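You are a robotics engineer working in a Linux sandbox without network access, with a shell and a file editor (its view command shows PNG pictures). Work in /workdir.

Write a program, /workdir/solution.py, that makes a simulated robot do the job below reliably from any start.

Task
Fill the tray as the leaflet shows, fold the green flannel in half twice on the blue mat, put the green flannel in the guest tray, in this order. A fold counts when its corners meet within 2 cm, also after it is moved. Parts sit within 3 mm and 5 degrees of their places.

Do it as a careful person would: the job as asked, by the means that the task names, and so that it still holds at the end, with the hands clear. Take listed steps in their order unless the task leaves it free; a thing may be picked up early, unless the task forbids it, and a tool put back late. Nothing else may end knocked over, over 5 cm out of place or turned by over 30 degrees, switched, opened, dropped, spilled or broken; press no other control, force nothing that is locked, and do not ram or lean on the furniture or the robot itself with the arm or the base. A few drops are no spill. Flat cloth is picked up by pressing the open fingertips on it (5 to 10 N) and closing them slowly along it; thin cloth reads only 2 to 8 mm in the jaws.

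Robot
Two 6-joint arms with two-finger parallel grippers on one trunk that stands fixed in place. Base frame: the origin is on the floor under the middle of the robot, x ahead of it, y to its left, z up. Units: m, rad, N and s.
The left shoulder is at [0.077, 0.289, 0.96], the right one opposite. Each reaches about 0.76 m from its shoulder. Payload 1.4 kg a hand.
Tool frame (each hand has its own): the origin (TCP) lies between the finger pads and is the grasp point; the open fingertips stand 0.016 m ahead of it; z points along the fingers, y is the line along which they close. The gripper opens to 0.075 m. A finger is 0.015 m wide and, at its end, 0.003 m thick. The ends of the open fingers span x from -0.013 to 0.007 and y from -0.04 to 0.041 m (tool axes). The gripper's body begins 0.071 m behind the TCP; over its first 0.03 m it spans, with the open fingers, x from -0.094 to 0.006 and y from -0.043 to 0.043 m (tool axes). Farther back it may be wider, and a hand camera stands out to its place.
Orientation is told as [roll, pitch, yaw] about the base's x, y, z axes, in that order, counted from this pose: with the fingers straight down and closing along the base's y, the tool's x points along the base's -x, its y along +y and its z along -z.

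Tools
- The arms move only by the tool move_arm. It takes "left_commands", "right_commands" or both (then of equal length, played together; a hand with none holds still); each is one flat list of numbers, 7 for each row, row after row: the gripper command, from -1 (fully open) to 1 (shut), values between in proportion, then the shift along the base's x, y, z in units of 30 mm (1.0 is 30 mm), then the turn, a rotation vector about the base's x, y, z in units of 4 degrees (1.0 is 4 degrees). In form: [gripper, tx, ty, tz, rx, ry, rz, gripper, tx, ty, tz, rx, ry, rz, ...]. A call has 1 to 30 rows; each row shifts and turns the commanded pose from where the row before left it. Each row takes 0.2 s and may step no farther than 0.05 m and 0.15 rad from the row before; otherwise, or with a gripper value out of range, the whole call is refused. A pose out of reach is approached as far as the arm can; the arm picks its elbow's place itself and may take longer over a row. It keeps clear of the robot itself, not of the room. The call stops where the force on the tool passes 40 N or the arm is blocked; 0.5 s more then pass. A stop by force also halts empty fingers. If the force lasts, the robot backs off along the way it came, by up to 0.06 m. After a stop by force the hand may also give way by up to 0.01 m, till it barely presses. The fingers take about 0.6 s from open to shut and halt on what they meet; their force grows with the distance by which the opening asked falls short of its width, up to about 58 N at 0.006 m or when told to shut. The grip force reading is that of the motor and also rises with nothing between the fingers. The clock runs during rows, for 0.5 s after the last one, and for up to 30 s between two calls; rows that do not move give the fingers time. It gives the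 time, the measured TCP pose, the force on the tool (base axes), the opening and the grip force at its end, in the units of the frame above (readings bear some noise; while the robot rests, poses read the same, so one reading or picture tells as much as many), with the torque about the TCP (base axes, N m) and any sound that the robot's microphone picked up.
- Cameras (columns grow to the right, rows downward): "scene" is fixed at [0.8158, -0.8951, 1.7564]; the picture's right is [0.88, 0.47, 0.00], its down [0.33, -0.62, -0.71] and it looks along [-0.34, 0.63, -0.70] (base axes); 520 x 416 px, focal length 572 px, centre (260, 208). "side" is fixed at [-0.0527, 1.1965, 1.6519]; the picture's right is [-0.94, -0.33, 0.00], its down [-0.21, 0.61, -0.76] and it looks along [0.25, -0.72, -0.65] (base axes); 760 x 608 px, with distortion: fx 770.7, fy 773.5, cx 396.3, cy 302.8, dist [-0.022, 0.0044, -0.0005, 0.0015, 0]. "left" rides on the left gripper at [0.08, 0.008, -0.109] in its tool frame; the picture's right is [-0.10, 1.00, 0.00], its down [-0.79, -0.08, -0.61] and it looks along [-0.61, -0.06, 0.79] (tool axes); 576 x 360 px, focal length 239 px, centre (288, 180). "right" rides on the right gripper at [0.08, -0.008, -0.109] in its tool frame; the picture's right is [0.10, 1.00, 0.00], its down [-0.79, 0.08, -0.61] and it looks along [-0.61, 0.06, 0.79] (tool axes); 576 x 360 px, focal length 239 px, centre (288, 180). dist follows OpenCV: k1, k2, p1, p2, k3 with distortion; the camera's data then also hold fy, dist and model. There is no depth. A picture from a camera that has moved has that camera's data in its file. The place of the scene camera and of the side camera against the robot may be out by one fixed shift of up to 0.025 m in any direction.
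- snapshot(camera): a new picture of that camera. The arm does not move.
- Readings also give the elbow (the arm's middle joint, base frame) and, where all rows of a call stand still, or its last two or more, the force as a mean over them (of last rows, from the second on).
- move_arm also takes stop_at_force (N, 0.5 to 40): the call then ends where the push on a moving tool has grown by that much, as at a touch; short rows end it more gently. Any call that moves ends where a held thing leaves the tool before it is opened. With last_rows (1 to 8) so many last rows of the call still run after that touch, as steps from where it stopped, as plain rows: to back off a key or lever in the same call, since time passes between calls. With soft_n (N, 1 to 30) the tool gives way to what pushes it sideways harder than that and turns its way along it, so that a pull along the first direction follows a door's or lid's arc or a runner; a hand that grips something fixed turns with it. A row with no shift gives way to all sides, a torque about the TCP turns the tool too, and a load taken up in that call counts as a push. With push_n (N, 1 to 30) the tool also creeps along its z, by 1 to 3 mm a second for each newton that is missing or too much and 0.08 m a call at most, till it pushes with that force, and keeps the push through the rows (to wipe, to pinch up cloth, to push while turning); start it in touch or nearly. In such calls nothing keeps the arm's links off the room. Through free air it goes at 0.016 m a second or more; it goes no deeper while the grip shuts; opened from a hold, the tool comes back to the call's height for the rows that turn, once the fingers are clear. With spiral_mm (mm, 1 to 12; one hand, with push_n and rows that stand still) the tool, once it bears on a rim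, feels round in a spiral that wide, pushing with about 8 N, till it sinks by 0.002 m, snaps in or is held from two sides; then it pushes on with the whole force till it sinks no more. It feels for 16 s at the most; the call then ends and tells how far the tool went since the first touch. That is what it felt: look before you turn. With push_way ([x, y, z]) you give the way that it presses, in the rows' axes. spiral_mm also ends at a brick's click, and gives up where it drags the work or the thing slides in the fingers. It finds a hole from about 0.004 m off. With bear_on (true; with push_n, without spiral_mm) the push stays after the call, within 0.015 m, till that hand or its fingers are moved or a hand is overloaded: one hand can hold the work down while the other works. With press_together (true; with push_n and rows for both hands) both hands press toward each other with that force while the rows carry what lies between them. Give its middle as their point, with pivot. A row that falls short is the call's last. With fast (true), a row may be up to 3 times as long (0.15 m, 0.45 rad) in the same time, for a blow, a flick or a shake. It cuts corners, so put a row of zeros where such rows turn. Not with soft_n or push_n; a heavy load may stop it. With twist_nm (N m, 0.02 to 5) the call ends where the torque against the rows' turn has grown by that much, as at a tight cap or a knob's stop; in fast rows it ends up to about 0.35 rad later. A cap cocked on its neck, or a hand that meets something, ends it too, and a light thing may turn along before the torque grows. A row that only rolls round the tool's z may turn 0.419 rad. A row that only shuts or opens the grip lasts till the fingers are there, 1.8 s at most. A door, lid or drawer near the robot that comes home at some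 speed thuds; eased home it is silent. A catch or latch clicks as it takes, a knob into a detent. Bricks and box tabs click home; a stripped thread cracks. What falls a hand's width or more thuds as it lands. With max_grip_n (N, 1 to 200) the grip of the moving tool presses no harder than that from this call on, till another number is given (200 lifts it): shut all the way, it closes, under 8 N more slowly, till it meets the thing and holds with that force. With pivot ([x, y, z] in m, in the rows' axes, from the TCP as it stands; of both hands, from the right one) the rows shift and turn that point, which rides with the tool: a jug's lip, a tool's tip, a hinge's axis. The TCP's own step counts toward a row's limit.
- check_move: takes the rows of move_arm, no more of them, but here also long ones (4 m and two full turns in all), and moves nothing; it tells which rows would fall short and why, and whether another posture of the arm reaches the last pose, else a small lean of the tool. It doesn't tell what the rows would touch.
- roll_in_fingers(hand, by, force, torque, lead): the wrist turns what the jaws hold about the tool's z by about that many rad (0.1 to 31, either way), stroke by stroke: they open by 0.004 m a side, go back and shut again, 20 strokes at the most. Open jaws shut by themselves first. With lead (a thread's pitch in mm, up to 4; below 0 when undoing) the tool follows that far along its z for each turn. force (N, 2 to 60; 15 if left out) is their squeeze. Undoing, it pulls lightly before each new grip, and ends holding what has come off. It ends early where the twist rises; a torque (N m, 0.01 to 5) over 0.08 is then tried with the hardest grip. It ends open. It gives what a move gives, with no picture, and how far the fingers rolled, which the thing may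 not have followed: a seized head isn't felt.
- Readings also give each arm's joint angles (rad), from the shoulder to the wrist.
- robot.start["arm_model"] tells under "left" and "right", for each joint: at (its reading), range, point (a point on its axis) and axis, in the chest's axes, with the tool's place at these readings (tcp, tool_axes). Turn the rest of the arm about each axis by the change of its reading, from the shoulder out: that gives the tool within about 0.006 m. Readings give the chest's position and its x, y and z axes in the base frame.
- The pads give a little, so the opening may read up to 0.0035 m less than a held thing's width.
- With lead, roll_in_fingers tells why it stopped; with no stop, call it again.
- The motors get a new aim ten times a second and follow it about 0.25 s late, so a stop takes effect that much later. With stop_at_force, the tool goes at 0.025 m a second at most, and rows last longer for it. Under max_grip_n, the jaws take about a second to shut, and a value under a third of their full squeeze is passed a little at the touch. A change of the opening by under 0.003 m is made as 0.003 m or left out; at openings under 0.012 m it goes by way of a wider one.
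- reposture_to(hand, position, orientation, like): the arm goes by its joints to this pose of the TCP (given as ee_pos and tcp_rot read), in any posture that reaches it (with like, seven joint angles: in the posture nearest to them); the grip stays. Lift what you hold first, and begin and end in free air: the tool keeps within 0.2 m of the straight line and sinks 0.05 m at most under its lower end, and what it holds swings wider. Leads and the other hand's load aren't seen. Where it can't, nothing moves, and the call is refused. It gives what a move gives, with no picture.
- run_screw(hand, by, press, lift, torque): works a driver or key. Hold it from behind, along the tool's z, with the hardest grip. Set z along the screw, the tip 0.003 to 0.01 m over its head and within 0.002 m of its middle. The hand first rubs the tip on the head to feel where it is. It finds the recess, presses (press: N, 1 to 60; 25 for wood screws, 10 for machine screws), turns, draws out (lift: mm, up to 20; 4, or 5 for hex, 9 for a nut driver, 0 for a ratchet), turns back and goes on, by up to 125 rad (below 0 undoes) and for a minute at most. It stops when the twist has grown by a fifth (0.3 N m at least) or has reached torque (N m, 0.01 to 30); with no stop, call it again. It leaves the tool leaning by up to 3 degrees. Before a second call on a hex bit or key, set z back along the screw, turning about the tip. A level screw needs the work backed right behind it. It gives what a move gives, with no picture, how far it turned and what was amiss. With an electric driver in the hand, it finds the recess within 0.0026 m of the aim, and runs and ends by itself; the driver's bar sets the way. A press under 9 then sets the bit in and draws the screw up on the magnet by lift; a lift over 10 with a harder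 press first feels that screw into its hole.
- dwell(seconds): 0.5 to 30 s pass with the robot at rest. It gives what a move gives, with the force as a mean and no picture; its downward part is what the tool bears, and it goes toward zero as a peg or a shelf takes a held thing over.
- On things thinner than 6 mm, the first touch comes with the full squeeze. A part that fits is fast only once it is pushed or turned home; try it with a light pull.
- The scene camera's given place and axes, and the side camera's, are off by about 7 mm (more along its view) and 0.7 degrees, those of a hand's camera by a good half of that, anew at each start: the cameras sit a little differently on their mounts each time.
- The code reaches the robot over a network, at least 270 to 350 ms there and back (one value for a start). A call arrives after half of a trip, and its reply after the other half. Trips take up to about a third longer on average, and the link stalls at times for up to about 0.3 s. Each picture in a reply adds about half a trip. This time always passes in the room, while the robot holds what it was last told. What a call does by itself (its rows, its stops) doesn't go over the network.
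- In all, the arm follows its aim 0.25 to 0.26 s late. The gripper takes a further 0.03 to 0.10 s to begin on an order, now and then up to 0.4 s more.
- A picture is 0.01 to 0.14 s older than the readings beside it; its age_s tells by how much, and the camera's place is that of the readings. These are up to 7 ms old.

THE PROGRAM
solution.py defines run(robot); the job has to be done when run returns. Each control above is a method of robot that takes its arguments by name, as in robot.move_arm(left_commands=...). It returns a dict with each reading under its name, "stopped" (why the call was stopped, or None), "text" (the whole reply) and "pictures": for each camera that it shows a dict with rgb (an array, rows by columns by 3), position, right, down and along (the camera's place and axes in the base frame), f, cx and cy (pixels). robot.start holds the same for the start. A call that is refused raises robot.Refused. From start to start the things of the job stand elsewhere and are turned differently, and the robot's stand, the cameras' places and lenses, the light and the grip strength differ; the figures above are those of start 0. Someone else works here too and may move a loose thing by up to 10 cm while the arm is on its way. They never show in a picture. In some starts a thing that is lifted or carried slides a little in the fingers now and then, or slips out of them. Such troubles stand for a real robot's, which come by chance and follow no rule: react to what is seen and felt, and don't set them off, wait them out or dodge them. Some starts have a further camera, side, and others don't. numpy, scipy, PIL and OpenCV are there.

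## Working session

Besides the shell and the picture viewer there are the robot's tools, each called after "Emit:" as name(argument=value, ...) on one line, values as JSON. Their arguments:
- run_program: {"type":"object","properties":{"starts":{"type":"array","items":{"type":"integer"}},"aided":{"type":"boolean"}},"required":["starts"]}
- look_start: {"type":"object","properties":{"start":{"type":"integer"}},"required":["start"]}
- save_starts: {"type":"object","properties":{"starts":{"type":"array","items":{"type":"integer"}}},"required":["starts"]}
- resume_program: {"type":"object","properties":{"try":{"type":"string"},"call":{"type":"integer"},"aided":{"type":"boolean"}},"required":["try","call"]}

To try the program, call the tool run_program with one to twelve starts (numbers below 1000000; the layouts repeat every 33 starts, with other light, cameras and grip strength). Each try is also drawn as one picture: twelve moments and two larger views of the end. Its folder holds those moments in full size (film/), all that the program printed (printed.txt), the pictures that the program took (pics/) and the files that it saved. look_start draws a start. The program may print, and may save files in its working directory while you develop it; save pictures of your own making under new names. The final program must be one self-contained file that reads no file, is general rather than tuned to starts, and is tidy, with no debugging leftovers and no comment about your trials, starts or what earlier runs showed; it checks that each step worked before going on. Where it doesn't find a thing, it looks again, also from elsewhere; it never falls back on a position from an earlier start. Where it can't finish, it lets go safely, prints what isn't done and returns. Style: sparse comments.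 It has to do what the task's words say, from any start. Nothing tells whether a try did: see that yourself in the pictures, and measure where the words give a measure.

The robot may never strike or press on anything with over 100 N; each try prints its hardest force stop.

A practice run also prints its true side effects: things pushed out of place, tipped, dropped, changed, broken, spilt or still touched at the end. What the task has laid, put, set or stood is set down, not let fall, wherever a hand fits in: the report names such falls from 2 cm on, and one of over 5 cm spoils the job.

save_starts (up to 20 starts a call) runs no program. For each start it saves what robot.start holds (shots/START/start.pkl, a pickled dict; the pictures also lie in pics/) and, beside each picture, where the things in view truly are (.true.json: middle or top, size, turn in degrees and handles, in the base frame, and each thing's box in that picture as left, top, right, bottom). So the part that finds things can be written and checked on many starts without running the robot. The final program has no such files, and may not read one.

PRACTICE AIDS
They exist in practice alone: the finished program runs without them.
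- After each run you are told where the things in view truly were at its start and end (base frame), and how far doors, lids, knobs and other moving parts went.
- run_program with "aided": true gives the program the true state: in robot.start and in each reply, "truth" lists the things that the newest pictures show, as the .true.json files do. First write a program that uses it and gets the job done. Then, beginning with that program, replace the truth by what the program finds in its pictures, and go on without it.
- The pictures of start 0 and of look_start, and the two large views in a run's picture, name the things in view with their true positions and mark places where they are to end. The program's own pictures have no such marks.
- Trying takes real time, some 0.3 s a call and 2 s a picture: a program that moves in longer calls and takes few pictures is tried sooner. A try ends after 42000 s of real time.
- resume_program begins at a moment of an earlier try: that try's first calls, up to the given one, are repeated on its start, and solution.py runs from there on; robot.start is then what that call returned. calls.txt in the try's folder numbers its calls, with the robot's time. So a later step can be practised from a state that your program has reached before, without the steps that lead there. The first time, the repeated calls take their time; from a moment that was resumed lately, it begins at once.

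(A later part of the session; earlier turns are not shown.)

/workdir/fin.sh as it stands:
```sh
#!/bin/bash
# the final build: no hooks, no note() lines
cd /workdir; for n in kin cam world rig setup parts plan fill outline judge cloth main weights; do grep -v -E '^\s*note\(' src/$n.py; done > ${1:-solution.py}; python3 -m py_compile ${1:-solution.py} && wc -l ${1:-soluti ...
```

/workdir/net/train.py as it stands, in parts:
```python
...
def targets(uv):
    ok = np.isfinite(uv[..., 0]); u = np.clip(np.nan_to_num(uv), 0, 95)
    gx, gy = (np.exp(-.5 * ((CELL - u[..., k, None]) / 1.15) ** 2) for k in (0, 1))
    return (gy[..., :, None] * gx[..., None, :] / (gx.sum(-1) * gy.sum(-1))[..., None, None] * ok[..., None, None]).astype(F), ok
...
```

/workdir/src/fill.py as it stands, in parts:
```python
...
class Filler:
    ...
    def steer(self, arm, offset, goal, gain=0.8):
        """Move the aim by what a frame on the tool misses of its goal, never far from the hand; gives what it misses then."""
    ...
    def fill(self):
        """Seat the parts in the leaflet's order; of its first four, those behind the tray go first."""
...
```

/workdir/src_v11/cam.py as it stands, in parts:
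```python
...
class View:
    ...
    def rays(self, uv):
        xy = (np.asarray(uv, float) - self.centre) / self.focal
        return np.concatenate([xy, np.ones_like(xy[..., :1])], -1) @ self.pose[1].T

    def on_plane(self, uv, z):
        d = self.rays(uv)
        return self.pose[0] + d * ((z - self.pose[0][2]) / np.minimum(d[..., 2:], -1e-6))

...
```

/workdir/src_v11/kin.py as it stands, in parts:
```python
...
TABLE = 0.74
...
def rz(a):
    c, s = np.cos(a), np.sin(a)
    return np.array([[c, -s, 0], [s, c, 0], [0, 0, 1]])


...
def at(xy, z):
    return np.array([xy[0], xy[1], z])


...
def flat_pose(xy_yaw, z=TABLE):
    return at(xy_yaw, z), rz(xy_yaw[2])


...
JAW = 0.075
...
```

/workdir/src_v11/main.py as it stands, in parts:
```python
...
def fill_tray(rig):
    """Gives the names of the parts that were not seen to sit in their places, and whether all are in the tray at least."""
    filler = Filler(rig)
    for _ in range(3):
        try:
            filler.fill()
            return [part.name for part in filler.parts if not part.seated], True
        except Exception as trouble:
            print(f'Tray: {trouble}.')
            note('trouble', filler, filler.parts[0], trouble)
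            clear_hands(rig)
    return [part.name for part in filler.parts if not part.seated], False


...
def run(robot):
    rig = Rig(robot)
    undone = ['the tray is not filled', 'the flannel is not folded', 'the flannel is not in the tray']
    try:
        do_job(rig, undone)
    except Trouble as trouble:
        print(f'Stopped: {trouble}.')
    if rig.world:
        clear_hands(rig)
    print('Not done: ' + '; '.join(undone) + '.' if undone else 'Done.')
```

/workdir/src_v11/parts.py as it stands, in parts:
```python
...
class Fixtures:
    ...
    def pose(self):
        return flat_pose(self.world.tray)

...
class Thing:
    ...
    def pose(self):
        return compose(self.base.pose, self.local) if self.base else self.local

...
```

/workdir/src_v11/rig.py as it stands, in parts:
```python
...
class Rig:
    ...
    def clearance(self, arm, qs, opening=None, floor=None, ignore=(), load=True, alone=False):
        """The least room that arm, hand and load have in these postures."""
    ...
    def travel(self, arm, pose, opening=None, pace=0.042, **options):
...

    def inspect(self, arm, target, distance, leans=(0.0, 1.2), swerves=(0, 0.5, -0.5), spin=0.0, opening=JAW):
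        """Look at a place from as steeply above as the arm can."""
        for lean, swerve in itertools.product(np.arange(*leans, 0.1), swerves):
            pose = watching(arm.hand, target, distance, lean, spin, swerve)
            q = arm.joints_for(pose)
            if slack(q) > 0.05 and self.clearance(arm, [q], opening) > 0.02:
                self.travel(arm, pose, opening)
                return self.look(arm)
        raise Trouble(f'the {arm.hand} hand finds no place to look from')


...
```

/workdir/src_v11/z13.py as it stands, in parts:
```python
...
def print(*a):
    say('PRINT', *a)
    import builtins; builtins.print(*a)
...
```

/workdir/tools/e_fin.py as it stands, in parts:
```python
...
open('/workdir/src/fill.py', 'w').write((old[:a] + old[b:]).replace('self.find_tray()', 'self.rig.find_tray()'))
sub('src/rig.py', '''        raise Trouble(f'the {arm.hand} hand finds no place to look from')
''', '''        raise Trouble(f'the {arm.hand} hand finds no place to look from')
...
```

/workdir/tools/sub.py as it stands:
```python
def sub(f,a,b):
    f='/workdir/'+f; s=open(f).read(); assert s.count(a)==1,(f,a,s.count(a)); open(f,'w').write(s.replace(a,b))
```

```bash
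cd /workdir/tools; cat >> e_fin.py <<'EOF'
sub('src/main.py', '''    except Trouble as trouble:
        print(f'Stopped: {trouble}.')
''', '''    except Exception as trouble:
        print(f'Stopped: {trouble}.')
''')
EOF
python e_fin.py; cd ..; ./fin.sh /tmp/final.py; cat > tools/unused.py <<'EOF'
import ast, sys, collections, re
src = open(sys.argv[1]).read()
tree = ast.parse(src)
loads = collections.Counter()
for n in ast.walk(tree):
    if isinstance(n, ast.Name) and isinstance(n.ctx, ast.Load): loads[n.id] += 1
    if isinstance(n, ast.Attribute) and isinstance(n.ctx, ast.Load): loads[n.attr] += 1
for n in ast.walk(tree):
    if isinstance(n, (ast.FunctionDef, ast.ClassDef)) and not loads[n.name] and not n.name.startswith('__'): print('def', n.name, n.lineno)
    if isinstance(n, ast.Attribute) and isinstance(n.ctx, ast.Store) and not loads[n.attr]: print('attr', n.attr, n.lineno)
    if isinstance(n, (ast.Import, ast.ImportFrom)):
        for a in n.names:
            if not loads[(a.asname or a.name).split('.')[0]]: print('import', a.name)
for n in tree.body:
    if isinstance(n, ast.Assign):
        for t in ast.walk(n.targets[0]):
            if isinstance(t, ast.Name) and not loads[t.id]: print('const', t.id, n.lineno)
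for f in ast.walk(tree):
    if isinstance(f, ast.FunctionDef):
        used = {n.id for n in ast.walk(f) if isinstance(n, ast.Name) and isinstance(n.ctx, ast.Load)}
        stored = {n.id for n in ast.walk(f) if isinstance(n, ast.Name) and isinstance(n.ctx, ast.Store)} | {a.arg for a in f.args.args}
        for s in stored - used - {'_', 'self'}: print('local', f.name, s, f.lineno)
# keyword defaults never passed
kw = collections.Counter(k.arg for n in ast.walk(tree) if isinstance(n, ast.Call) for k in n.keywords)
calls = collections.defaultdict(list)
for n in ast.walk(tree):
    if isinstance(n, ast.Call):
        name = n.func.attr if isinstance(n.func, ast.Attribute) else getattr(n.func, 'id', None)
        calls[name].append(n)
for f in ast.walk(tree):
    if isinstance(f, ast.FunctionDef) and f.args.defaults and f.name != '__init__':
        args = [a.arg for a in f.args.args if a.arg != 'self']
        for i, a in enumerate(args):
            if i >= len(args) - len(f.args.defaults):
                if not any(len(c.args) > i or any(isinstance(x, ast.Starred) for x in c.args) or any(k.arg in (a, None) for k in c.keywords) for c in calls[f.name]):
                    print('default never overridden', f.name, a, f.lineno)
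print('longest line', max(map(len, src.splitlines())))
EOF
python tools/unused.py /tmp/final.py; tail -3 net/p.log
```

```text
3296 /tmp/final.py
def run 2919
def on_plane 318
local best_of score 1370
local main_patch count 2037
default never overridden flat_pose z 102
default never overridden watching off_axis 1037
default never overridden inspect opening 1011
default never overridden steer gain 1720
longest line 159
params 68304
166 24s [2.87 2.96 2.61 2.21] real nll [2.85 2.61 2.52 2.14] med [1.1 1.2 1.  0.7]
332 49s [2.96 3.01 2.62 2.26] real nll [2.88 2.58 2.54 2.15] med [1.1 1.3 0.9 0.7]
```

```bash
cd /workdir; cat src/kin.py src/cam.py
```

```text
"""Fill the guest tray, then flatten the flannel, fold it twice and lay it in the tray."""
import base64
import contextlib
import copy
import functools
import itertools
import lzma
import time

import cv2
import numpy as np
from scipy import ndimage
from scipy.spatial import ConvexHull
from scipy.spatial.transform import Rotation as Rot
from scipy.special import softmax

TABLE = 0.74
UP = np.array([0.0, 0.0, 1.0])


class Trouble(Exception):
    pass


# ---------------------------------------------------------------- geometry

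def rx(a):
    c, s = np.cos(a), np.sin(a)
    return np.array([[1, 0, 0], [0, c, -s], [0, s, c]])


def ry(a):
    c, s = np.cos(a), np.sin(a)
    return np.array([[c, 0, s], [0, 1, 0], [-s, 0, c]])


def rz(a):
    c, s = np.cos(a), np.sin(a)
    return np.array([[c, -s, 0], [s, c, 0], [0, 0, 1]])


def turn(vec):
    return cv2.Rodrigues(np.array(vec, float))[0]


def turn_vec(R):
    return Rot.from_matrix(R).as_rotvec()


def wrap(a, period=2 * np.pi):
    return (a + period / 2) % period - period / 2


def norm(v):
    return np.linalg.norm(v, axis=-1)


def unit(v):
    return v / (norm(v)[..., None] + 1e-12)


def cross(a, b):
    return a[..., [1, 2, 0]] * b[..., [2, 0, 1]] - a[..., [2, 0, 1]] * b[..., [1, 2, 0]]


def bearing(v):
    return np.arctan2(v[1], v[0])


def at(xy, z):
    return np.array([xy[0], xy[1], z])


def compose(a, b):
    return a[0] + a[1] @ b[0], a[1] @ b[1]


def invert(a):
    return -a[1].T @ a[0], a[1].T


def carry(pose, points):
    return np.asarray(points) @ pose[1].T + pose[0]


def nudged(pose, twist):
    return pose[0] + twist[:3], turn(twist[3:6]) @ pose[1]


def shifted(pose, shift):
    return pose[0] + shift, pose[1]


def gap(a, b):
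    return np.r_[a[0] - b[0], turn_vec(a[1] @ b[1].T)]


def between(a, b, share):
    return nudged(a, gap(b, a) * share)


def flat_pose(xy_yaw, z=TABLE):
    return at(xy_yaw, z), rz(xy_yaw[2])


# ---------------------------------------------------------------- arms

DOWN = np.diag([-1.0, 1.0, -1.0])
SIDE = {'left': 1.0, 'right': -1.0}
Q_LOW = np.array([-2.583, -1.536, 0.035, -1.536, 0.035, -2.059])
Q_HIGH = np.array([3.019, 2.059, 3.054, 1.536, 3.107, 2.059])
UPPER, FORE, FORE_BEND, WRIST = 0.264, np.hypot(0.245, 0.06), np.arctan2(0.06, 0.245), 0.074
TCP_FROM_WRIST = np.array([0.044, 0.0, 0.1663])
LINK_MASS = np.array([1.5, 1.0, 0.47, 0.4, 0.6])
JOINT_STIFFNESS = np.array([130.0, 78.0, 135.0, 24.0, 50.0, 20.0])
JAW = 0.075
TIP = 0.016


def tool_rot(heading, lean, spin=0.0):
    """Fingers down, leaning forward along the heading, then spun about their own line."""
    return rz(heading) @ ry(-lean) @ rz(spin) @ DOWN


def tip_of(pose):
    return pose[0] + TIP * pose[1][:, 2]


def tip_pose(tip, R):
    return np.asarray(tip, float) - TIP * R[:, 2], R


def arm_base(hand):
    return np.array([0.06, 0.3 * SIDE[hand], 0.96])


def chain(hand, q):
    s = -SIDE[hand]
    R1 = rz(s * q[0])
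    shoulder = arm_base(hand) + 0.02 * R1[:, 0]
    elbow = shoulder + UPPER * (R1 @ ry(q[1]))[:, 2]
    wrist = elbow + FORE * (R1 @ ry(q[1] + q[2] - FORE_BEND))[:, 2]
    R4 = R1 @ ry(q[1] + q[2] + q[3] - np.pi)
    centre = wrist - WRIST * R4[:, 2]
    R5 = R4 @ rx(-s * (q[4] - np.pi / 2))
    R = R5 @ rz(-s * q[5]) @ DOWN
    points = np.array([arm_base(hand), shoulder, elbow, wrist, centre, centre])
    axes = np.array([s * UP, R1[:, 1], R1[:, 1], R1[:, 1], -s * R4[:, 0], -s * R5[:, 2]])
    return (centre + R @ TCP_FROM_WRIST, R), points, axes


def fk(hand, q):
    return chain(hand, q)[0]


def ik(hand, pose):
    p, R = pose
    s = -SIDE[hand]
    c = p - R @ TCP_FROM_WRIST - arm_base(hand)
    yaw = bearing(c)
    M = rz(-yaw) @ R @ DOWN
    side = -np.arcsin(min(1.0, max(-1.0, M[1, 2])))
    pitch = np.arctan2(M[0, 2], M[2, 2])
    spin = np.arctan2(M[1, 0], M[1, 1])
    r = np.hypot(c[0], c[1]) - 0.02 + WRIST * np.sin(pitch)
    z = c[2] + WRIST * np.cos(pitch)
    bend = (r * r + z * z - UPPER ** 2 - FORE ** 2) / (2 * UPPER * FORE)
    if abs(bend) > 1:
        return None
    bend = np.arccos(bend)
    lift = np.arctan2(r, z) - np.arctan2(FORE * np.sin(bend), UPPER + FORE * np.cos(bend))
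    elbow = bend + FORE_BEND
    return np.array([s * yaw, lift, elbow, wrap(pitch + np.pi - lift - elbow), np.pi / 2 - s * side, -s * spin])


def slack(q):
    """How far the joints are from their ends and from the stretched elbow."""
    if q is None:
        return -1.0
    return min((q - Q_LOW).min(), (Q_HIGH - q).min(), (q[2] - FORE_BEND - 0.2) / 2)


def gravity_torques(tool, points, axes):
    R = tool[1]
    centres = np.vstack([(points[1:4] + points[2:5]) / 2, points[4] + 0.02 * R[:, 2], points[4] + R @ [0.01, 0, 0.08]])
    arms = centres[None] - points[:, None]
    torques = 9.8 * LINK_MASS * (arms[..., 0] * axes[:, None, 1] - arms[..., 1] * axes[:, None, 0])
    return np.triu(torques, -1).sum(1)


# An arm's errors: joint zeros, sag per N m, play, then the twists of its foot and of its tool.
FLAW_MEAN = np.r_[np.radians([0, 0, 0, 0, 0, 0, 0, 0.04, 0.04, 0.38, 1.2, 0, -0.11, 0, 0, 0, -0.06, 0]),
                  0.008, 0, 0, np.radians([0, -1.0, 0]), np.zeros(6)]
FLAW_SPREAD = np.r_[np.radians([0.7, 0.5, 0.5, 2.5, 2.5, 2.5, 0.01, 0.04, 0.06, 0.15, 0.5, 0.01, 0.06, 0.04, 0.05, 0.05, 0.05, 0.06]),
                    0.012, 0.008, 0.004, np.radians([0.4, 0.7, 0.7]), np.full(3, 0.0012), np.radians([0.3, 0.3, 0.3])]
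MOST_STRAIN = 0.165


def jacobian(tool, points, axes):
    return np.hstack([cross(axes, tool[0] - points), axes]).T


def strain(hand, flaws, q):
    """The joint turns that stand for the foot's twist, and their derivative by it."""
    tool, points, axes = chain(hand, q)
    foot = np.eye(6)
    foot[:3, 3:] = cross(np.eye(3), tool[0] - points[0]).T
    by_foot = np.linalg.solve(jacobian(tool, points, axes), foot)
    turns = by_foot @ flaws[18:24]
    k = np.abs(turns).argmax()
    if abs(turns[k]) <= MOST_STRAIN:
        return turns, by_foot
    share = MOST_STRAIN / abs(turns[k])
    return share * turns, share * (by_foot - np.outer(turns, by_foot[k]) / turns[k])


def flawed(hand, flaws, read, q, sense):
    """The tool's true pose for a read one, and its derivative by the flaws."""
    links = chain(hand, q)
    load = gravity_torques(*links)
    slipped = q + flaws[:6] + flaws[6:12] * load + flaws[12:18] * sense
    turns, by_foot = strain(hand, flaws, slipped)
    true = chain(hand, slipped + turns)
    p, R = compose(compose(true[0], compose(invert(links[0]), read)), (flaws[24:27], turn(flaws[27:30])))
    joints = jacobian(*links)
    return (p, R), np.hstack([joints, joints * load, joints * sense, jacobian(*true) @ by_foot, np.kron(np.eye(2), R)])


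def joints_for(hand, flaws, pose):
    """The joint readings that put the tool truly there, or None."""
    q = true = ik(hand, compose(pose, invert((flaws[24:27], turn(flaws[27:30])))))
    if q is None:
        return None
    for _ in range(3):
        q = true - strain(hand, flaws, q)[0]
    return q - flaws[:6] - flaws[6:12] * gravity_torques(*chain(hand, q))


# A finger's slices in the tool's frame: z, x of its far edge, thickness.
FINGER = np.array([[0.016, -0.007, 0.0035], [-0.011, -0.030, 0.008], [-0.025, -0.044, 0.014],
                   [-0.040, -0.066, 0.020], [-0.048, -0.095, 0.023], [-0.071, -0.095, 0.025]])
FINGER_NEAR = 0.006


def finger_corners(opening, side):
    return np.array([[[x, side * (opening / 2 + y), z] for x in (far, FINGER_NEAR) for y in (0, thick)] for z, far, thick in FINGER])


# ---------------------------------------------------------------- pictures

def sample(image, uv):
    flat = np.clip(uv, -9e3, 9e3).astype(np.float32).reshape(-1, 2)
    grid = np.resize(flat, (len(flat) // 1024 + 1, 1024, 2))
    out = cv2.remap(image, grid, None, cv2.INTER_LINEAR, borderMode=cv2.BORDER_REPLICATE)
    return out.reshape(-1, *image.shape[2:])[:len(flat)].reshape(uv.shape[:-1] + image.shape[2:])


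def slopes(image, blur):
    soft = cv2.GaussianBlur(image, (0, 0), blur)
    return np.dstack([cv2.Sobel(soft, -1, 1, 0), cv2.Sobel(soft, -1, 0, 1)]) / 8


def across(image, uv, normals, reach):
    """Profiles of an image across edge points, in quarter pixels, and their offsets."""
    offsets = np.arange(-reach - 1.5, reach + 1.51, 0.25)
    along = normals[:, ::-1] * [1, -1]
    line = uv[:, None] + offsets[:, None] * normals[:, None]
    return sum(sample(image, line + k * along[:, None]) for k in (-1, 0, 1)) / 3, offsets


def rises(profiles):
    return 4 * ndimage.gaussian_filter1d(profiles, 2.5, axis=1, order=1)


def peaks(strength, offsets):
    """Where along each profile the strength peaks, and how high; 0 if it does so at an end."""
    strength, offsets = strength[:, 5:-5], offsets[5:-5]
    best = strength.argmax(1)
    i = np.clip(best, 1, len(offsets) - 2)
    a, b, c = (strength[np.arange(len(i)), i + k] for k in (-1, 0, 1))
    return offsets[i] + 0.125 * np.clip((a - c) / np.minimum(a - 2 * b + c, -1e-9), -1, 1), b * (best == i)


class View:
    def __init__(self, picture):
        self.rgb = np.ascontiguousarray(picture['rgb'], np.uint8)
        self.focal = np.array([picture['f'], picture.get('fy', picture['f'])], float)
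        self.centre = np.array([picture['cx'], picture['cy']], float) - 0.5
        if np.any(picture.get('dist', 0)):
            K = np.vstack([np.c_[np.diag(self.focal), self.centre], UP])
            self.rgb = cv2.undistort(self.rgb, K, np.array(picture['dist'], float))
        axes = np.array([picture['right'], picture['down'], picture['along']]).T
        self.given = self.pose = np.array(picture['position'], float), Rot.from_matrix(axes).as_matrix()
        self.colour = self.rgb.astype(np.float32) + 4
        self.light = self.colour[..., 0] + self.colour[..., 1]
        self.blue = (self.colour[..., 2] - self.colour[..., 0]) / (1.5 * np.percentile(self.colour[::4, ::4], 75))
        self.free = np.ones(self.rgb.shape[:2], np.uint8)
        self.hues, self.maps = None, {}

    def lens(self):
        """A copy without the pixels."""
        bare = copy.copy(self)
        bare.rgb = bare.colour = bare.light = bare.blue = bare.free = bare.hues = bare.maps = None
        return bare

    def local(self, points, pose=None):
        p, R = pose or self.pose
        return (np.asarray(points) - p) @ R

    def project(self, points, pose=None):
        c = self.local(points, pose)
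        return c[..., :2] / np.maximum(c[..., 2:], 1e-3) * self.focal + self.centre

    def rays(self, uv):
        xy = (np.asarray(uv, float) - self.centre) / self.focal
        return np.concatenate([xy, np.ones_like(xy[..., :1])], -1) @ self.pose[1].T

    def on_plane(self, uv, z):
        d = self.rays(uv)
        return self.pose[0] + d * ((z - self.pose[0][2]) / np.minimum(d[..., 2:], -1e-6))

    def sees(self, uv, border=3):
        h, w = self.free.shape
        u, v = np.moveaxis(np.round(np.clip(uv, -9e3, 9e3)).astype(int), -1, 0)
        inside = (u >= border) & (u < w - border) & (v >= border) & (v < h - border)
        return inside & (self.free[np.clip(v, 0, h - 1), np.clip(u, 0, w - 1)] > 0)

    def normals(self, points, tangents, pose=None):
        t = unit(self.project(points + 1e-4 * tangents, pose) - self.project(points, pose))
        return t[:, ::-1] * [-1, 1]

    def pull(self, points, normals, pose=None):
        """How far points move along their picture normals per metre that they move in the room."""
        c = self.local(points, pose)
        n = normals * self.focal / c[:, 2:]
        return np.c_[n, -(n * c[:, :2]).sum(1) / c[:, 2]] @ (pose or self.pose)[1].T

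    def hull(self, points, pose=None, grow=0):
        mask = np.zeros_like(self.free)
        corners = cv2.convexHull(np.round(np.clip(self.project(points, pose), -3e3, 3e3) * 8).astype(np.int32))
        cv2.fillConvexPoly(mask, corners, 1, shift=3)
        if grow:
            cv2.polylines(mask, [corners], True, 1, 2 * grow, shift=3)
        return mask > 0

    def mask_gripper(self, mount, opening):
        for side in (-1, 1):
            slices = finger_corners(opening, side)
            for pair in zip(slices, slices[1:]):
                self.free[self.hull(np.vstack(pair), mount, 2)] = 0
        body = list(itertools.product((-0.095, 0.008), (-0.046, 0.046), (-0.058, -0.1)))
        self.free[self.hull(body, mount, 2)] = 0


# Edges of the open fingers as their camera sees them, in mm in the tool's frame.
FINGER_EDGES = np.array([
    [5.1, -39.8, 15.8, 5.1, -44.5, -10.8], [5.3, -44.2, -10.9, 5.6, -59.4, -47.8], [-6.5, -37.2, 15.4, 2.3, -37.5, 16.2],
    [-44.7, -38.8, -27.8, -4.9, -36.7, 16.7], [5.5, 38.6, 15.9, -3.7, 38.1, 14.7], [-5.2, 37.6, 15.8, -52.6, 40.5, -37.2],
    [5.1, 45.7, -11.1, 5.0, 41.0, 15.7], [5.5, 62.8, -53.2, 5.3, 45.4, -11.2], [5.2, -38.4, 15.1, 7.1, -40.3, 14.1],
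    [5.8, 41.1, 15.3, 4.3, 38.4, 15.7], [11.9, -56.3, -55.6, 3.6, -61.8, -67.6], [7.7, 61.3, -60.0, 7.5, 61.1, -53.9]]) / 1000


def fit_mount(views, mount):
    """The camera's true pose in the tool's frame, from the outline of the open fingers."""
    view, image = views[0], np.mean([v.light for v in views], 0)
    spans = [(e[:3], e[3:], np.linspace(0.15, 0.85, max(3, int(norm(e[3:] - e[:3]) / 0.003)))) for e in FINGER_EDGES]
    points = np.vstack([a + shares[:, None] * (b - a) for a, b, shares in spans])
    normals = view.normals(points, np.vstack([np.tile(unit(b - a), (len(shares), 1)) for a, b, shares in spans]), mount)
    shifts = np.array(list(itertools.product(np.arange(-0.011, 0.0111, 0.001), repeat=3)))
    slope = sample(slopes(np.sqrt(image), 2), view.project(points[::2] - shifts[:, None], mount))
    twist = np.r_[shifts[np.clip((slope * normals[::2]).sum(-1), -0.15, 0.35).sum(1).argmax()], 0, 0, 0]
    prior = np.diag(0.2 / np.repeat([0.004, 0.004], 3) ** 2)
    for reach in (4, 4, 3, 3, 2, 2, 2):
        pose = nudged(mount, twist)
        profiles, offsets = across(image, view.project(points, pose), normals, reach)
        miss, strength = peaks(rises(profiles), offsets)
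        weight = (strength > 10) / (1 + (miss / (0.2 * reach)) ** 2)
        pull = view.pull(points, normals, pose)
        J = -np.c_[pull, cross(points - pose[0], pull)]
        twist = twist + np.linalg.solve(J.T * weight @ J + prior, J.T @ (weight * miss) - prior @ twist)
    return nudged(mount, twist)
```

```bash
cd /workdir; cat src/world.py
```

```text
# ---------------------------------------------------------------- tray and mat

TRAY_HALF, TRAY_HIGH = np.array([0.165, 0.108]), 0.028
BAY, BAY_HALF, BAY_FLOOR = np.array([-0.057, 0.0]), 0.1, 0.008
HOLES = [((0.139, 0.078), 0.016), ((0.139, 0.026), 0.016), ((0.139, -0.026), 0.016), ((0.139, -0.078), 0.013)]
POT_SEAT, DISH_SEAT = (0.081, -0.056), (0.081, 0.048)
POT_FLOOR, DISH_FLOOR, HOLE_FLOOR, TUBE_FLOOR = 0.0147, 0.0205, 0.008, 0.012
MAT_HALF = np.array([0.21, 0.28])
MAT_HUES = np.array([0.158, -0.174])
RIM, FOOT, HOLE, HEM = range(4)


def circle(centre, radius, count):
    a = np.arange(count) * 2 * np.pi / count
    normals = np.c_[np.cos(a), np.sin(a)]
    return np.array(centre) + radius * normals, normals


def oblong(centre, half, step, cut=0.004):
    points, normals = [], []
    for n in np.array([(1.0, 0.0), (-1.0, 0.0), (0.0, 1.0), (0.0, -1.0)]):
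        along = np.abs(n[::-1])
        length = along @ half - cut
        for t in np.linspace(-length, length, int(2 * length / step)):
            points.append(centre + n * half + t * along)
            normals.append(n)
    return np.array(points), np.array(normals)


def table_edges():
    """Rows of: point, the way its wall faces, kind."""
    rows = []

    def add(outline, facing, z, kind):
        points, normals = outline
        rows.append(np.c_[points, np.full(len(points), z), facing * normals, np.tile([0, kind], (len(points), 1))])

    for centre, radius in HOLES:
        add(circle(centre, radius - 0.00015, 24), -1, TRAY_HIGH, HOLE)
    for outline, facing, floor in ((circle(POT_SEAT, 0.0249, 36), -1, POT_FLOOR),
                                   (oblong(DISH_SEAT, np.array([0.028, 0.04]), 0.004), -1, DISH_FLOOR),
                                   (oblong(BAY, np.full(2, BAY_HALF), 0.006, 0.008), -1, BAY_FLOOR),
                                   (oblong((0, 0), TRAY_HALF, 0.007), 1, 0.0)):
        add(outline, facing, TRAY_HIGH, RIM)
        add(outline, facing, floor, FOOT)
    add(oblong((0, 0), MAT_HALF + 0.0001, 0.011), 1, 0.0003, HEM)
    return np.vstack(rows)


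EDGES = table_edges()
EDGE_KIND = EDGES[:, 6].astype(int)
ON_MAT = EDGE_KIND == HEM


def placed_edges(tray, mat, chosen=slice(None)):
    rows, on_mat = EDGES[chosen], ON_MAT[chosen, None]
    points = np.where(on_mat, carry(flat_pose(mat), rows[:, :3]), carry(flat_pose(tray), rows[:, :3]))
    return points, np.where(on_mat, rows[:, 3:6] @ rz(mat[2]).T, rows[:, 3:6] @ rz(tray[2]).T)


def scan_table(view, on_mat, centre, span):
    """Search a picture for the mat or the tray; gives x, y, yaw and how well it matched."""
    step, pad = 0.003, 130
    count = (np.array(span) / step).astype(int)
    xs, ys = (c + step * np.arange(-n - pad, n + pad + 1) for c, n in zip(centre, count))
    z = TABLE + (0 if on_mat else TRAY_HIGH)
    uv = view.project(np.stack(np.broadcast_arrays(xs[:, None], ys[None], z), -1))
    plan = sample(view.blue if on_mat else np.log(view.light), uv)
    slope = slopes(plan, 1.6 if on_mat else 1.0)[..., ::-1] * view.sees(uv, 6)[..., None]
    slope /= np.maximum(norm(slope), 0.035 if on_mat else 0.08)[..., None]
    rows = EDGES[ON_MAT if on_mat else (EDGE_KIND == RIM) | (EDGE_KIND == HOLE)][::2]
    best = (-np.inf, None)
    for yaw in np.radians(np.arange(-20, 20.1, 2.5)):
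        points, facing = rows[:, :3] @ rz(yaw).T, rows[:, 3:6] @ rz(yaw).T
        shown = (facing @ unit(view.pose[0] - at(centre, z)) > 0.15) | (rows[:, 6] >= HOLE)
        score = 0
        for (i, j), n in zip(np.round(points[shown, :2] / step).astype(int) + pad, facing[shown, :2].astype(np.float32)):
            window = slope[i:i + 2 * count[0] + 1, j:j + 2 * count[1] + 1]
            score = score - window[..., 0] * n[0] - window[..., 1] * n[1]
        i, j = np.unravel_index(score.argmax(), score.shape)
        best = max(best, (score[i, j] / shown.sum(), (xs[i + pad], ys[j + pad], yaw)))
    return np.array(best[1]), best[0]


def is_wood(rgb):
    r, g, b = np.moveaxis(rgb, -1, 0)
    return (r > 1.25 * b) & (g > 0.52 * r) & (g < 0.97 * r) & (g > 1.08 * b)


def expected_edges(view, pose, tray, mat):
    points, facing = placed_edges(tray, mat)
    uv = view.project(points, pose)
    shown = ((facing * unit(pose[0] - points)).sum(1) > 0.15) | (EDGE_KIND >= HOLE)
    chosen = np.flatnonzero(shown & view.sees(uv, 4) & (view.local(points, pose)[:, 2] > 0.03))
    normals = view.normals(points[chosen], cross(UP, facing[chosen]), pose)
    outward = ((view.project(points + 1e-4 * facing, pose) - uv)[chosen] * normals).sum(1) > 0
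    return chosen, uv[chosen], normals * np.where(outward == (EDGE_KIND[chosen] == FOOT), 1, -1)[:, None]


def find_edges(view, chosen, uv, normals, reach):
    hem = ON_MAT[chosen]
    light, offsets = across(view.light, uv, normals, reach)
    blue = across(view.blue, uv, normals, reach)[0]
    miss, strength = peaks(rises(np.where(hem[:, None], 1.5 * blue, light / light.mean(1, keepdims=True))), offsets)
    uv = uv + normals * miss[:, None]
    good = (strength > 0.08) & is_wood(sample(view.colour, uv + normals * np.where(hem, -2.5, 2.0)[:, None]))
    return chosen[good], uv[good], normals[good]


def edge_misfit(view, pose, tray, mat, found):
    """Misses in pixels, and their derivatives by the camera's twist, the tray's and the mat's place."""
    chosen, uv, normals = found
    points = placed_edges(tray, mat, chosen)[0]
    pull = view.pull(points, normals, pose)
    places = [np.c_[pull[:, :2], cross(points - at(place, 0), pull)[:, 2]] * (ON_MAT[chosen, None] == is_mat)
              for place, is_mat in ((tray, False), (mat, True))]
    return ((uv - view.project(points, pose)) * normals).sum(1), np.c_[-pull, -cross(points - pose[0], pull), *places]


def edge_weights(miss, scale):
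    return 1 / (2.5 * scale) ** 2 / (1 + (miss / scale) ** 2) ** 2


def match_edges(view, pose, tray, mat, spread):
    """The likeliest twist of the camera and shifts of tray and mat, and the edges that bear it out."""
    chosen, uv, normals = expected_edges(view, pose, tray, mat)
    if len(chosen) < 25:
        return None
    info = np.linalg.inv(spread)
    J = edge_misfit(view, pose, tray, mat, (chosen, uv, normals))[1]
    doubt = np.sqrt(np.percentile((J @ spread * J).sum(1), 80))
    guesses, reaches = [np.zeros(12)], (4, 3, 2, 2)
    if doubt > 2:
        reaches = (9, 7, 5, 4, 3, 2, 2)
        guesses += likely_guesses(view, pose, tray, mat, spread, chosen, normals, min(doubt / 3, 5))
    best = None
    for x in guesses:
        for reach in reaches:
            seen = expected_edges(view, nudged(pose, x), tray + x[6:9], mat + x[9:])
            if len(seen[0]) < 15:
                break
            found = find_edges(view, *seen, reach)
            for scale in (reach / 2, reach / 3, reach / 4):
                miss, J = edge_misfit(view, nudged(pose, x), tray + x[6:9], mat + x[9:], found)
                weight = edge_weights(miss, scale)
                x = x + np.linalg.solve(J.T * weight @ J + info, J.T @ (weight * miss) - info @ x)
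        else:
            close = np.abs(miss) < 0.6
            merit = close.sum() - 0.2 * len(seen[0]) - x @ info @ x
            if best is None or merit > best[0]:
                best = merit, x, tuple(a[np.abs(miss) < 1.2] for a in found), seen[0], found[0][close]
    return best and best[1:]


def likely_guesses(view, pose, tray, mat, spread, chosen, normals, blur):
    keep = EDGE_KIND[chosen] != FOOT
    chosen, normals = chosen[keep][::2], normals[keep][::2]
    points = placed_edges(tray, mat, chosen)[0]
    slope = np.dstack([slopes(np.log(view.light), blur), slopes(1.5 * view.blue, blur)]) * view.free[..., None]
    rng = np.random.default_rng(0)
    xs = rng.multivariate_normal(np.zeros(12), 1.3 * spread, 4000)
    for narrowing in (0.3, 0.15, None):
        moves = np.where(ON_MAT[chosen, None], xs[:, None, 9:11], xs[:, None, 6:8])
        offsets = points + np.pad(moves, ((0, 0), (0, 0), (0, 1))) - (pose[0] + xs[:, None, :3])
        c = offsets @ (Rot.from_rotvec(xs[:, 3:6]).as_matrix() @ pose[1])
        uv = c[..., :2] / np.maximum(c[..., 2:], 1e-3) * view.focal + view.centre
        g = sample(slope, uv)
        g = (np.where(ON_MAT[chosen, None], g[..., 2:], g[..., :2]) * normals).sum(-1)
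        order = np.argsort(-(np.clip(g * blur, -0.05, 0.12) * view.sees(uv)).sum(1))
        if narrowing:
            xs = np.repeat(xs[order[:60]], 40, 0) + narrowing * rng.multivariate_normal(np.zeros(12), spread, 2400)
    picked = []
    for k in order[:400]:
        if len(picked) < 5 and all(norm(uv[k] - uv[j]).mean() > 5 for j in picked):
            picked.append(k)
    return list(xs[picked])


def met_enough(match, count, share):
    return len(match[3]) > max(count, share * len(match[2]))


class World:
    """The arms' flaws and the places of mat and tray, fitted to all hand pictures so far."""

    JITTER = np.diag(np.repeat([0.0005, 0.0012], 3) ** 2)
    ASTRAY = np.diag([0.006, 0.006, 0.006, 0.012, 0.012, 0.012, 0.004, 0.004, 0.02, 1e-5, 1e-5, 1e-5]) ** 2
    FLAWS = {'left': slice(0, 30), 'right': slice(30, 60)}

    def __init__(self, tray, mat):
        self.mean = np.r_[FLAW_MEAN, FLAW_MEAN, mat, tray]
        self.x = self.mean.copy()
        places = np.kron(np.ones((2, 2)), np.diag([0.02, 0.02, 0.015]) ** 2) + np.diag([0.005, 0.005, 0.015] * 2) ** 2
        self.prior = np.zeros((66, 66))
        self.prior[:60, :60], self.prior[60:, 60:] = np.diag(np.tile(FLAW_SPREAD, 2) ** -2), np.linalg.inv(places)
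        self.spread = np.linalg.inv(self.prior)
        self.sightings = []

    @property
    def mat(self):
        return self.x[60:63]

    @property
    def tray(self):
        return self.x[-3:]

    def flaws(self, hand):
        return self.x[self.FLAWS[hand]]

    def tray_may_move(self, by, to=None):
        n = len(self.x)
        start = self.tray if to is None else to
        self.mean = np.r_[self.mean, self.mean[-3:] + start - self.tray]
        self.x = np.r_[self.x, start]
        self.prior = np.pad(self.prior, (0, 3))
        self.prior[n - 3:, n - 3:] += np.kron([[1, -1], [-1, 1]], np.diag(np.array([by, by, 4 * by]) ** -2.0))
        self.solve(1)

    def camera(self, view, tray_at):
        """A hand camera's pose as the fit has it, and the derivative of it, tray and mat by the state."""
        tool, by_flaws = flawed(view.hand, self.flaws(view.hand), *view.state)
        pose = compose(tool, view.mount)
        by_flaws[:3] += cross(by_flaws[3:].T, pose[0] - tool[0]).T
        D = np.zeros((12, len(self.x)))
        D[:6, self.FLAWS[view.hand]] = by_flaws
        D[6:9, tray_at:tray_at + 3] = D[9:, 60:63] = np.eye(3)
        return pose, D

    def sight(self, view, solids):
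        """Place a hand's view by the edges in it and learn from it; tells the share of the tray's edges that were met."""
        view.pose, D = self.camera(view, len(self.x) - 3)
        for points in solids:
            if view.local(points)[:, 2].min() > 0.01:
                view.free[view.hull(points, grow=3)] = 0
        known = D @ self.spread @ D.T
        match = match_edges(view, view.pose, self.tray, self.mat, known + np.pad(self.JITTER, (0, 6)))
        if match is None:
            return None
        if met_enough(match, 25, 0.33):
            self.learn(view, match, known + np.pad(self.JITTER, (0, 6)))
        elif len(match[2]) > 100:
            wider = match_edges(view, view.pose, self.tray, self.mat, known + self.ASTRAY)
            if wider and met_enough(wider, 60, 0.45):
                match = wider
                self.tray_may_move(0.004)
                self.learn(view, match, known + self.ASTRAY)
        on_tray, met = ((~ON_MAT[edges]).sum() for edges in match[2:])
        return met / on_tray if on_tray > 60 else None

    def learn(self, view, match, spread):
        tray_at, x = len(self.x) - 3, match[0]
        self.x = self.x + self.spread @ self.camera(view, tray_at)[1].T @ np.linalg.solve(spread, x)
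        own = gap(nudged(view.pose, x), self.camera(view, tray_at)[0])
        self.sightings.append([view.lens(), match[1], tray_at, own])
        self.solve(4 if len(self.sightings) < 15 else 2)
        view.pose = nudged(self.camera(view, tray_at)[0], self.sightings[-1][3])

    def solve(self, rounds):
        steady = np.linalg.inv(self.JITTER)
        for _ in range(rounds):
            H, g, backs = self.prior.copy(), self.prior @ (self.mean - self.x), []
            for view, found, tray_at, own in self.sightings:
                pose, D = self.camera(view, tray_at)
                miss, J = edge_misfit(view, nudged(pose, own), self.x[tray_at:tray_at + 3], self.mat, found)
                weight = edge_weights(miss, 0.5)
                A, b = J.T * weight @ J, J.T @ (weight * miss)
                K = np.linalg.inv(A[:6, :6] + steady)
                alone = K @ (b[:6] - steady @ own)
                H += D.T @ (A - A[:, :6] @ K @ A[:6]) @ D
                g += D.T @ (b - A[:, :6] @ alone)
                backs.append((alone, K @ A[:6] @ D))
            self.spread = np.linalg.inv(H)
            step = self.spread @ g
            self.x = self.x + step
            for sighting, (alone, follow) in zip(self.sightings, backs):
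                sighting[3] = sighting[3] + alone - follow @ step
```

```bash
cd /workdir/tools; grep -n "gain" ../src/fill.py | cut -c1-170; grep -n "score" ../src/parts.py | cut -c1-170; grep -n "count" ../src/outline.py | cut -c1-170; cat > e_fin2.py <<'EOF'
from sub import sub
sub('src/cam.py', '''    def on_plane(self, uv, z):
        d = self.rays(uv)
        return self.pose[0] + d * ((z - self.pose[0][2]) / np.minimum(d[..., 2:], -1e-6))

''', '')
sub('src/rig.py', "spin=0.0, opening=JAW):\n        \"\"\"Look at a place", "spin=0.0):\n        \"\"\"Look at a place")
sub('src/rig.py', '''self.clearance(arm, [q], opening) > 0.02:
                self.travel(arm, pose, opening)''', '''self.clearance(arm, [q], JAW) > 0.02:
                self.travel(arm, pose, JAW)''')
EOF
python e_fin2.py; grep -n "on_plane" ../src/{z0,q0,z13,dev}.py m4.py m5.py j1.py j2.py mock.py | head; head -40 m5.py; tail -2 ../net/p.log
```

```text
111:    def steer(self, arm, offset, goal, gain=0.8):
114:        step = np.where(np.abs(miss) > [0.004, 0.004, 0.004, 0.03, 0.03, 0.03], 1.0, gain) * miss
294:    score = total / (count + 0.7)
296:        best = spots[score.argmax()]
298:        score[norm(spots - best) < 0.015] = -1
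303:    scores = np.zeros((len(poses), len(shifts)))
304:    for score, pose in zip(scores, poses):
311:                score += along_grain(sight.view, uv, normals).sum(1)
315:                        score += 0.5 * sample(likeness_map(sight.view, piece.colour), uv[:, own] - 3 * normals[own]).sum(1)
317:        score /= count
318:    return [shifted(poses[k], shifts[scores[k].argmax()]) for k in np.argsort(-scores.max(1))]
31:    count, labels, stats, _ = cv2.connectedComponentsWithStats(mask)
61:        count = len(outline.points)
62:        legs = [fit_line(outline.points[(k + way * np.arange(5, 24)) % count]) for way in (1, -1)]
69:        self.seen = not outline.hidden[(k + np.arange(-15, 16)) % count].any()
75:    """The flannel's outline from above, counterclockwise."""
113:        """Places on the rim to pinch, best first; corners, and square ones above all, count for more."""
# smoke test of the dev hooks
exec(open('/workdir/tools/m1.py').read().split('for L in')[0])
import json, glob
truth = json.load(open(glob.glob('/workdir/shots/0/pics/*scene*.true.json')[0]))
truth = truth if isinstance(truth, list) else truth.get('things', truth)
for L in LAYOUTS[:1]:
    robot, rig = make(L); tray = S.Fixtures(rig.world)
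    for part in S.kit(tray): part.put(part.seat, tray); rig.things.append(part)
    S.DEV['truth'] = truth; S.DEV['tray'] = np.r_[L, 0]
    f = S.Flannel(rig); st = f.station; NEXT = [None]
    x = max(f.mat_corner[0] + 0.035, 0.316) + .015
    bay = np.add(L, S.BAY); mat = np.maximum(st + [.1, .12], [.4, 0])
    real = S.note
    def note(tag, *a):
        if tag in ('over bay', 'down2'): POLY[0] = NEXT[0]
        if tag == 'down': POLY[0] = rect(np.array([x, st[1] + .01]), .158, .31); NEXT[0] = rect(POLY[0][0], .16, .16)
        if tag == 'stretched': POLY[0] = rect(np.array([x, st[1] + .01]), .31, .31)
        real(tag, *a)
    S.note = note
    gaps = iter([.004, .023, .01, .023, .05, .01, .01])
    S.layer_corners = lambda views, corner, inward, floor, folds: np.r_[corner, floor] + np.array([[[0, 0, .003], [0, 0, .009], [0, 0, .015], [next(gaps), 0, .02]]] * 9)
    mp = f.move_packet
    def move_packet(q, to_bay):
        NEXT[0] = rect(bay - [.08, .085], .16, .16) if to_bay else rect(mat - [.073, .08], .16, .16); return mp(q, to_bay)
    f.move_packet = move_packet
    POLY[0] = rect(st + [0.0, 0.01], .31, .31)
    r = f.fold_and_stow(); S.clear_hands(rig); print(L, r, '%.0fs' % robot.t)
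    try: 1/0
    except Exception as e:
        S.note('TROUBLE', f, e); fl = S.Filler(rig); S.note('trouble', fl, fl.parts[0], e); S.print('x', 1)
print(open('/tmp/mock/say.txt').read()[-3500:])
332 49s [2.96 3.01 2.62 2.26] real nll [2.88 2.58 2.54 2.15] med [1.1 1.3 0.9 0.7]
498 73s [3.03 2.99 2.65 2.22] real nll [2.87 2.62 2.55 2.16] med [1.7 1.5 0.9 0.8]grep: j1.py: No such file or directory
grep: j2.py: No such file or directory
```

```bash
cd /workdir/tools; python - <<'EOF'
from sub import sub
sub('src/fill.py', "def steer(self, arm, offset, goal, gain=0.8):", "def steer(self, arm, offset, goal):")
sub('src/fill.py', "0.03, 0.03, 0.03], 1.0, gain) * miss", "0.03, 0.03, 0.03], 1.0, 0.8) * miss")
sub('src/outline.py', "count, labels, stats, _ = cv2.connectedComponentsWithStats(mask)", "_, labels, stats, _ = cv2.connectedComponentsWithStats(mask)")
sub('src/kin.py', '''def flat_pose(xy_yaw, z=TABLE):
    return at(xy_yaw, z), rz(xy_yaw[2])''', '''def flat_pose(xy_yaw):
    return at(xy_yaw, TABLE), rz(xy_yaw[2])''')
EOF
cat m1.py | head -60; cat m4.py; sleep 500; tail -2 ../net/p.log
```

```text
from mock import *
import traceback, cv2, time
POLY = [None]
def fake_map(views, points):
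    o = points[0, 0, :2]; m = np.zeros(points.shape[:2], np.uint8)
    cv2.fillPoly(m, [np.round((np.array(POLY[0]) - o) / .002 * 16).astype(np.int32)[:, ::-1]], 1, shift=4)
    return m, np.zeros(m.shape, bool)
S.cloth_map = fake_map
def rect(c, w, h, yaw=0): return c + np.array([[0, 0], [w, 0], [w, h], [0, h]]) @ S.rz(yaw)[:2, :2].T
for L in [LAYOUTS[int(a)] for a in sys.argv[1:]] or LAYOUTS:
    robot, rig = make(L); S.fake_fill(rig); f = S.Flannel(rig); print(L, f.station.round(3), f.mat_corner.round(3))
    st = f.station; SEEN = []
    def note(tag, *a):
        if tag == 'stretched': POLY[0] = rect(st + [0.0, 0.01], .31, .31) if SEEN else [st + [0, .02], st + [.21, .2], st + [0, .39]]; SEEN.append(1)
    S.note = note
    def t(name, fn):
        t0, c0 = robot.t, time.process_time()
        try: r = fn(); print('  ', name, 'ok %.0fs cpu %.1f' % (robot.t - t0, time.process_time() - c0)) if os.environ.get('V') else 0; return r
        except S.Trouble as e:
            print('  ', name, 'TROUBLE', e, [(x.name, x.lineno) for x in traceback.extract_tb(e.__traceback__)[2:6]]); f.recover()
    def peeks_(arm, spot, heading):
        out = []
        for off, tilt in ((0, 0.15), (0.8, 0.9), (0, 1.0), (-0.8, 0.9)):
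            target = S.at(spot, .752)
            if f.peek([arm], target, heading + off, tilt):
                d = target - S.carry(arm.aimed(), [.08, 0, -.109]); out.append('%.2f/%.2f' % (np.arccos(-S.unit(d)[2]), S.norm(d)))
            else: out.append(None)
        print('   peeks', arm.hand, *out)
    w = S.TRAIL_WAY; n = S.left_of(w)
    POLY[0] = [st - .0 * w, st + .24 * w - .09 * n, st + .40 * w, st + .24 * w + .09 * n]
    o = t('survey', f.survey)
    t('spread', lambda: f.spread(o))
    POLY[0] = rect(st + [0.0, 0.01], .31, .31)
    o = t('survey', f.survey); ends = o.near_edge(); assert ends
    t('hand_over', lambda: f.hand_over(ends[0]))
    x = max(f.mat_corner[0] + 0.035, 0.31) + float(os.environ.get('X', .025))
    POLY[0] = rect(np.array([x, st[1] + .01]), .31, .31)
    t('fold_once', lambda: f.fold_once(ends)); t('peeks', lambda: peeks(f.left, POLY[0][3], -np.pi / 4)); t('peeks', lambda: peeks(f.right, POLY[0][0], np.pi / 4)); rig.park(f.right)
    for dx, dy, yaw in ((0, 0, 0), (.02, .02, .06), (-.025, -.02, -.08)):
        q = rect(np.array([x + dx, st[1] + .01 + dy]), .158, .31, yaw); POLY[0] = q
        f.survey(); t(f'reopen {dx}', lambda: f.reopen(q))
        t(f'fold_again {dx}', lambda: f.fold_again(q))
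        q = rect(q[0], .158, .158, yaw); POLY[0] = q
        if not dx: f.make_way(); t('peeks', lambda: peeks(f.right, q[0], np.pi / 4)); rig.park(f.right)
        t(f'stow {dx}', lambda: f.stow(q))
    POLY[0] = rect(np.array(L) + S.BAY - .079, .158, .158)
    o = t('survey', lambda: f.survey(.022, (L[1] - st[1] - .02,)))
    t('peeks', lambda: peeks(f.left, POLY[0][3], -np.pi / 4))
    t('take out', lambda: (f.pick(o.grips(lambda s: -2 * S.norm(s - f.loose)), True), print('   out', (S.tip_of(f.left.pose)[:2] - POLY[0][3]).round(3)), f.lay_tail(st)))
exec(open('/workdir/tools/m1.py').read().split('for L in')[0])
for L in [LAYOUTS[int(a)] for a in sys.argv[1:]] or LAYOUTS:
    robot, rig = make(L); tray = S.Fixtures(rig.world)
    for part in S.kit(tray): part.put(part.seat, tray); rig.things.append(part)
    f = S.Flannel(rig); st = f.station; NEXT = [None]; ev = []
    x = max(f.mat_corner[0] + 0.035, 0.316) + .015
    bay = np.add(L, S.BAY); mat = np.maximum(st + [.1, .12], [.4, 0])
    def note(tag, *a):
        if tag in ('over bay', 'down2'): POLY[0] = NEXT[0]
        if tag == 'down': POLY[0] = rect(np.array([x, st[1] + .01]), .158, .31); NEXT[0] = rect(POLY[0][0], .16, .16)
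        if tag == 'down2': ev.append('eased%.2f' % a[-1])
        if tag == 'stretched': POLY[0] = rect(np.array([x, st[1] + .01]), .31, .31)
        if tag == 'judged': ev.append('J%d' % len(a[2]))
        if tag == 'TROUBLE': print(a[1], [(x.name, x.lineno) for x in traceback.extract_tb(a[1].__traceback__)[1:6]]); rig.began -= 1e5
    S.note = note; S.print = lambda *a: 0
    gaps = iter([.004, .023, .01, .023, .05, .01, .01])
    S.layer_corners = lambda views, corner, inward, floor, folds: np.r_[corner, floor] + np.array([[[0, 0, .003], [0, 0, .009], [0, 0, .015], [next(gaps), 0, .02]]] * 9)
    mp = f.move_packet
    def move_packet(q, to_bay):
        NEXT[0] = rect(bay - [.08, .085], .16, .16) if to_bay else rect(mat - [.073, .08], .16, .16); ev.append('>' + 'mb'[to_bay]); return mp(q, to_bay)
    f.move_packet = move_packet
    bo = f.back_off
    def back_off(paths, pace):
        ev.append('room' + '/'.join(''.join('01'[bool(f.has_room(arm, [p]))] for p in poses) for arm, poses in paths.items())); bo(paths, pace)
    f.back_off = back_off
    POLY[0] = rect(st + [0.0, 0.01], .31, .31)
    r = f.fold_and_stow(); S.clear_hands(rig); print(L, r, '%.0fs' % robot.t, *ev)
4150 557s [2.8  2.85 2.55 2.16] real nll [2.61 2.39 2.29 2.08] med [1.  1.1 0.8 0.7]
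4316 577s [2.77 2.84 2.45 2.16] real nll [2.6  2.38 2.27 2.08] med [1.1 1.1 0.8 0.7]
```

```bash
cd /workdir; cat tools/mock.py | head -70; sleep 100; tail -2 net/p.log; ls -la net/p* ; cat net/pack.py; ls tools/j*.py net/j*.py
```

```text
"""kinematic stand-in for the robot, to catch errors and reach problems offline"""
import sys, os, pickle, types, numpy as np
os.makedirs('/tmp/mock', exist_ok=True); os.chdir('/tmp/mock')
if os.path.exists('say.txt'): os.remove('say.txt')
S = types.ModuleType('sol'); sys.modules['sol'] = S
exec(compile(open('/workdir/solution.py').read(), '/workdir/solution.py', 'exec'), S.__dict__)
from scipy.spatial.transform import Rotation as Rot
class Fake:
    class Refused(Exception): pass
    def __init__(s):
        s.pose = {h: S.PARKED[h] for h in S.SIDE}; s.open = {h: .075 for h in S.SIDE}; s.t = 0; s.trace = []
        s.start = pickle.load(open('/workdir/shots/0/start.pkl', 'rb')); s.start.update(s.reply())
    def reply(s):
        r = dict(t=s.t, stopped=None, text='')
        for h, (p, R) in s.pose.items():
            q = S.ik(h, (p, R)); assert q is not None, 'out of reach'
            r.update({h + '_joint angles': np.insert(q, 2, 0), h + '_ee_pos': p, h + '_tcp_rot': Rot.from_matrix(R @ S.DOWN).as_euler('xyz'),
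                      h + '_opening': s.open[h], h + '_contact_force': [0, 0, 0]})
        return r
    def move_arm(s, left_commands=None, right_commands=None, **kw):
        n = len(left_commands or right_commands) // 7
        for k in range(n):
            for h, c in (('left', left_commands), ('right', right_commands)):
                if c:
                    row = np.array(c[7 * k:7 * k + 7]); assert abs(row[0]) <= 1, row
                    s.pose[h] = S.nudged(s.pose[h], row[1:] * np.repeat([.03, np.radians(4)], 3)); s.open[h] = max(.075 * (1 - row[0]) / 2, .004)
            s.trace.append((dict(s.pose), dict(s.open)))
        s.t += .2 * n + .9
        return s.reply()
    def reposture_to(s, hand, position, orientation): return s.reply()
    def dwell(s, seconds): s.t += seconds; return s.reply()
def make(tray_xy):
    robot = Fake(); rig = S.Rig(robot)
    rig.world = S.World(np.r_[tray_xy, 0], np.r_[np.add(tray_xy, [.025, .425]), 0])
    rig.picture = lambda c: None
    rig.look = lambda arm: types.SimpleNamespace(n=0)
    for a in rig.arms.values(): a.unsure = False
    return robot, rig
LAYOUTS = [(.455, 0), (.455, .1), (.505, .05), (.355, .05), (.355, -.1), (.505, -.1), (.405, .1), (.355, .1)]
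4980 668s [2.75 2.8  2.46 2.15] real nll [2.59 2.35 2.24 2.07] med [0.9 1.  0.8 0.7]
5000 671s [2.75 2.86 2.46 2.1 ] real nll [2.59 2.35 2.24 2.07] med [0.9 1.  0.8 0.7]
-rw-r--r-- 1 agent agent   2638 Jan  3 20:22 net/p.log
-rw-r--r-- 1 agent agent 276015 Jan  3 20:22 net/p.pkl
-rw-r--r-- 1 agent agent   1096 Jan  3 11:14 net/pack.py
# python pack.py NET -> ../src/weights.py
from model import *
import lzma, base64, textwrap
net = loadnet(sys.argv[1] + '.pkl'); fine = float(sys.argv[2]) if len(sys.argv) > 2 else 5; data = b''
for c in net.all:
    W = c.W.reshape(-1, c.W.shape[2]); scale = (np.sqrt((W ** 2).mean(0)) / (fine * (3 if c in (net.a1, net.a2, net.head) else 1))).astype(np.float16)
    Q = np.zeros(W.shape, np.int8); k = c.k * c.k; ci = W.shape[0] // k; err = np.zeros((ci, W.shape[1]))
    for t in range(k):
        want = c.W[t] + err; q = np.round(want / scale.astype(F)).clip(-127, 127); err = want - q * scale.astype(F); Q[t * ci:(t + 1) * ci] = q
    data += scale.tobytes() + c.b.astype(np.float16).tobytes() + Q.tobytes()
text = base64.b85encode(lzma.compress(data, preset=9)).decode()
open('../src/weights.py', 'w').write('\n\n# The corner network: for each convolution its scales, biases and 8-bit weights; compressed, in base 85.\nNET_WEIGHTS = """\n' + '\n'.join(text[k:k + 140] for k in range(0, len(text), 140)) + '\n"""\n')
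print([c.W.reshape(-1, c.W.shape[2]).shape for c in net.all], len(text))
net/j1.py
net/j2.pyls: cannot access 'tools/j*.py': No such file or directory
```

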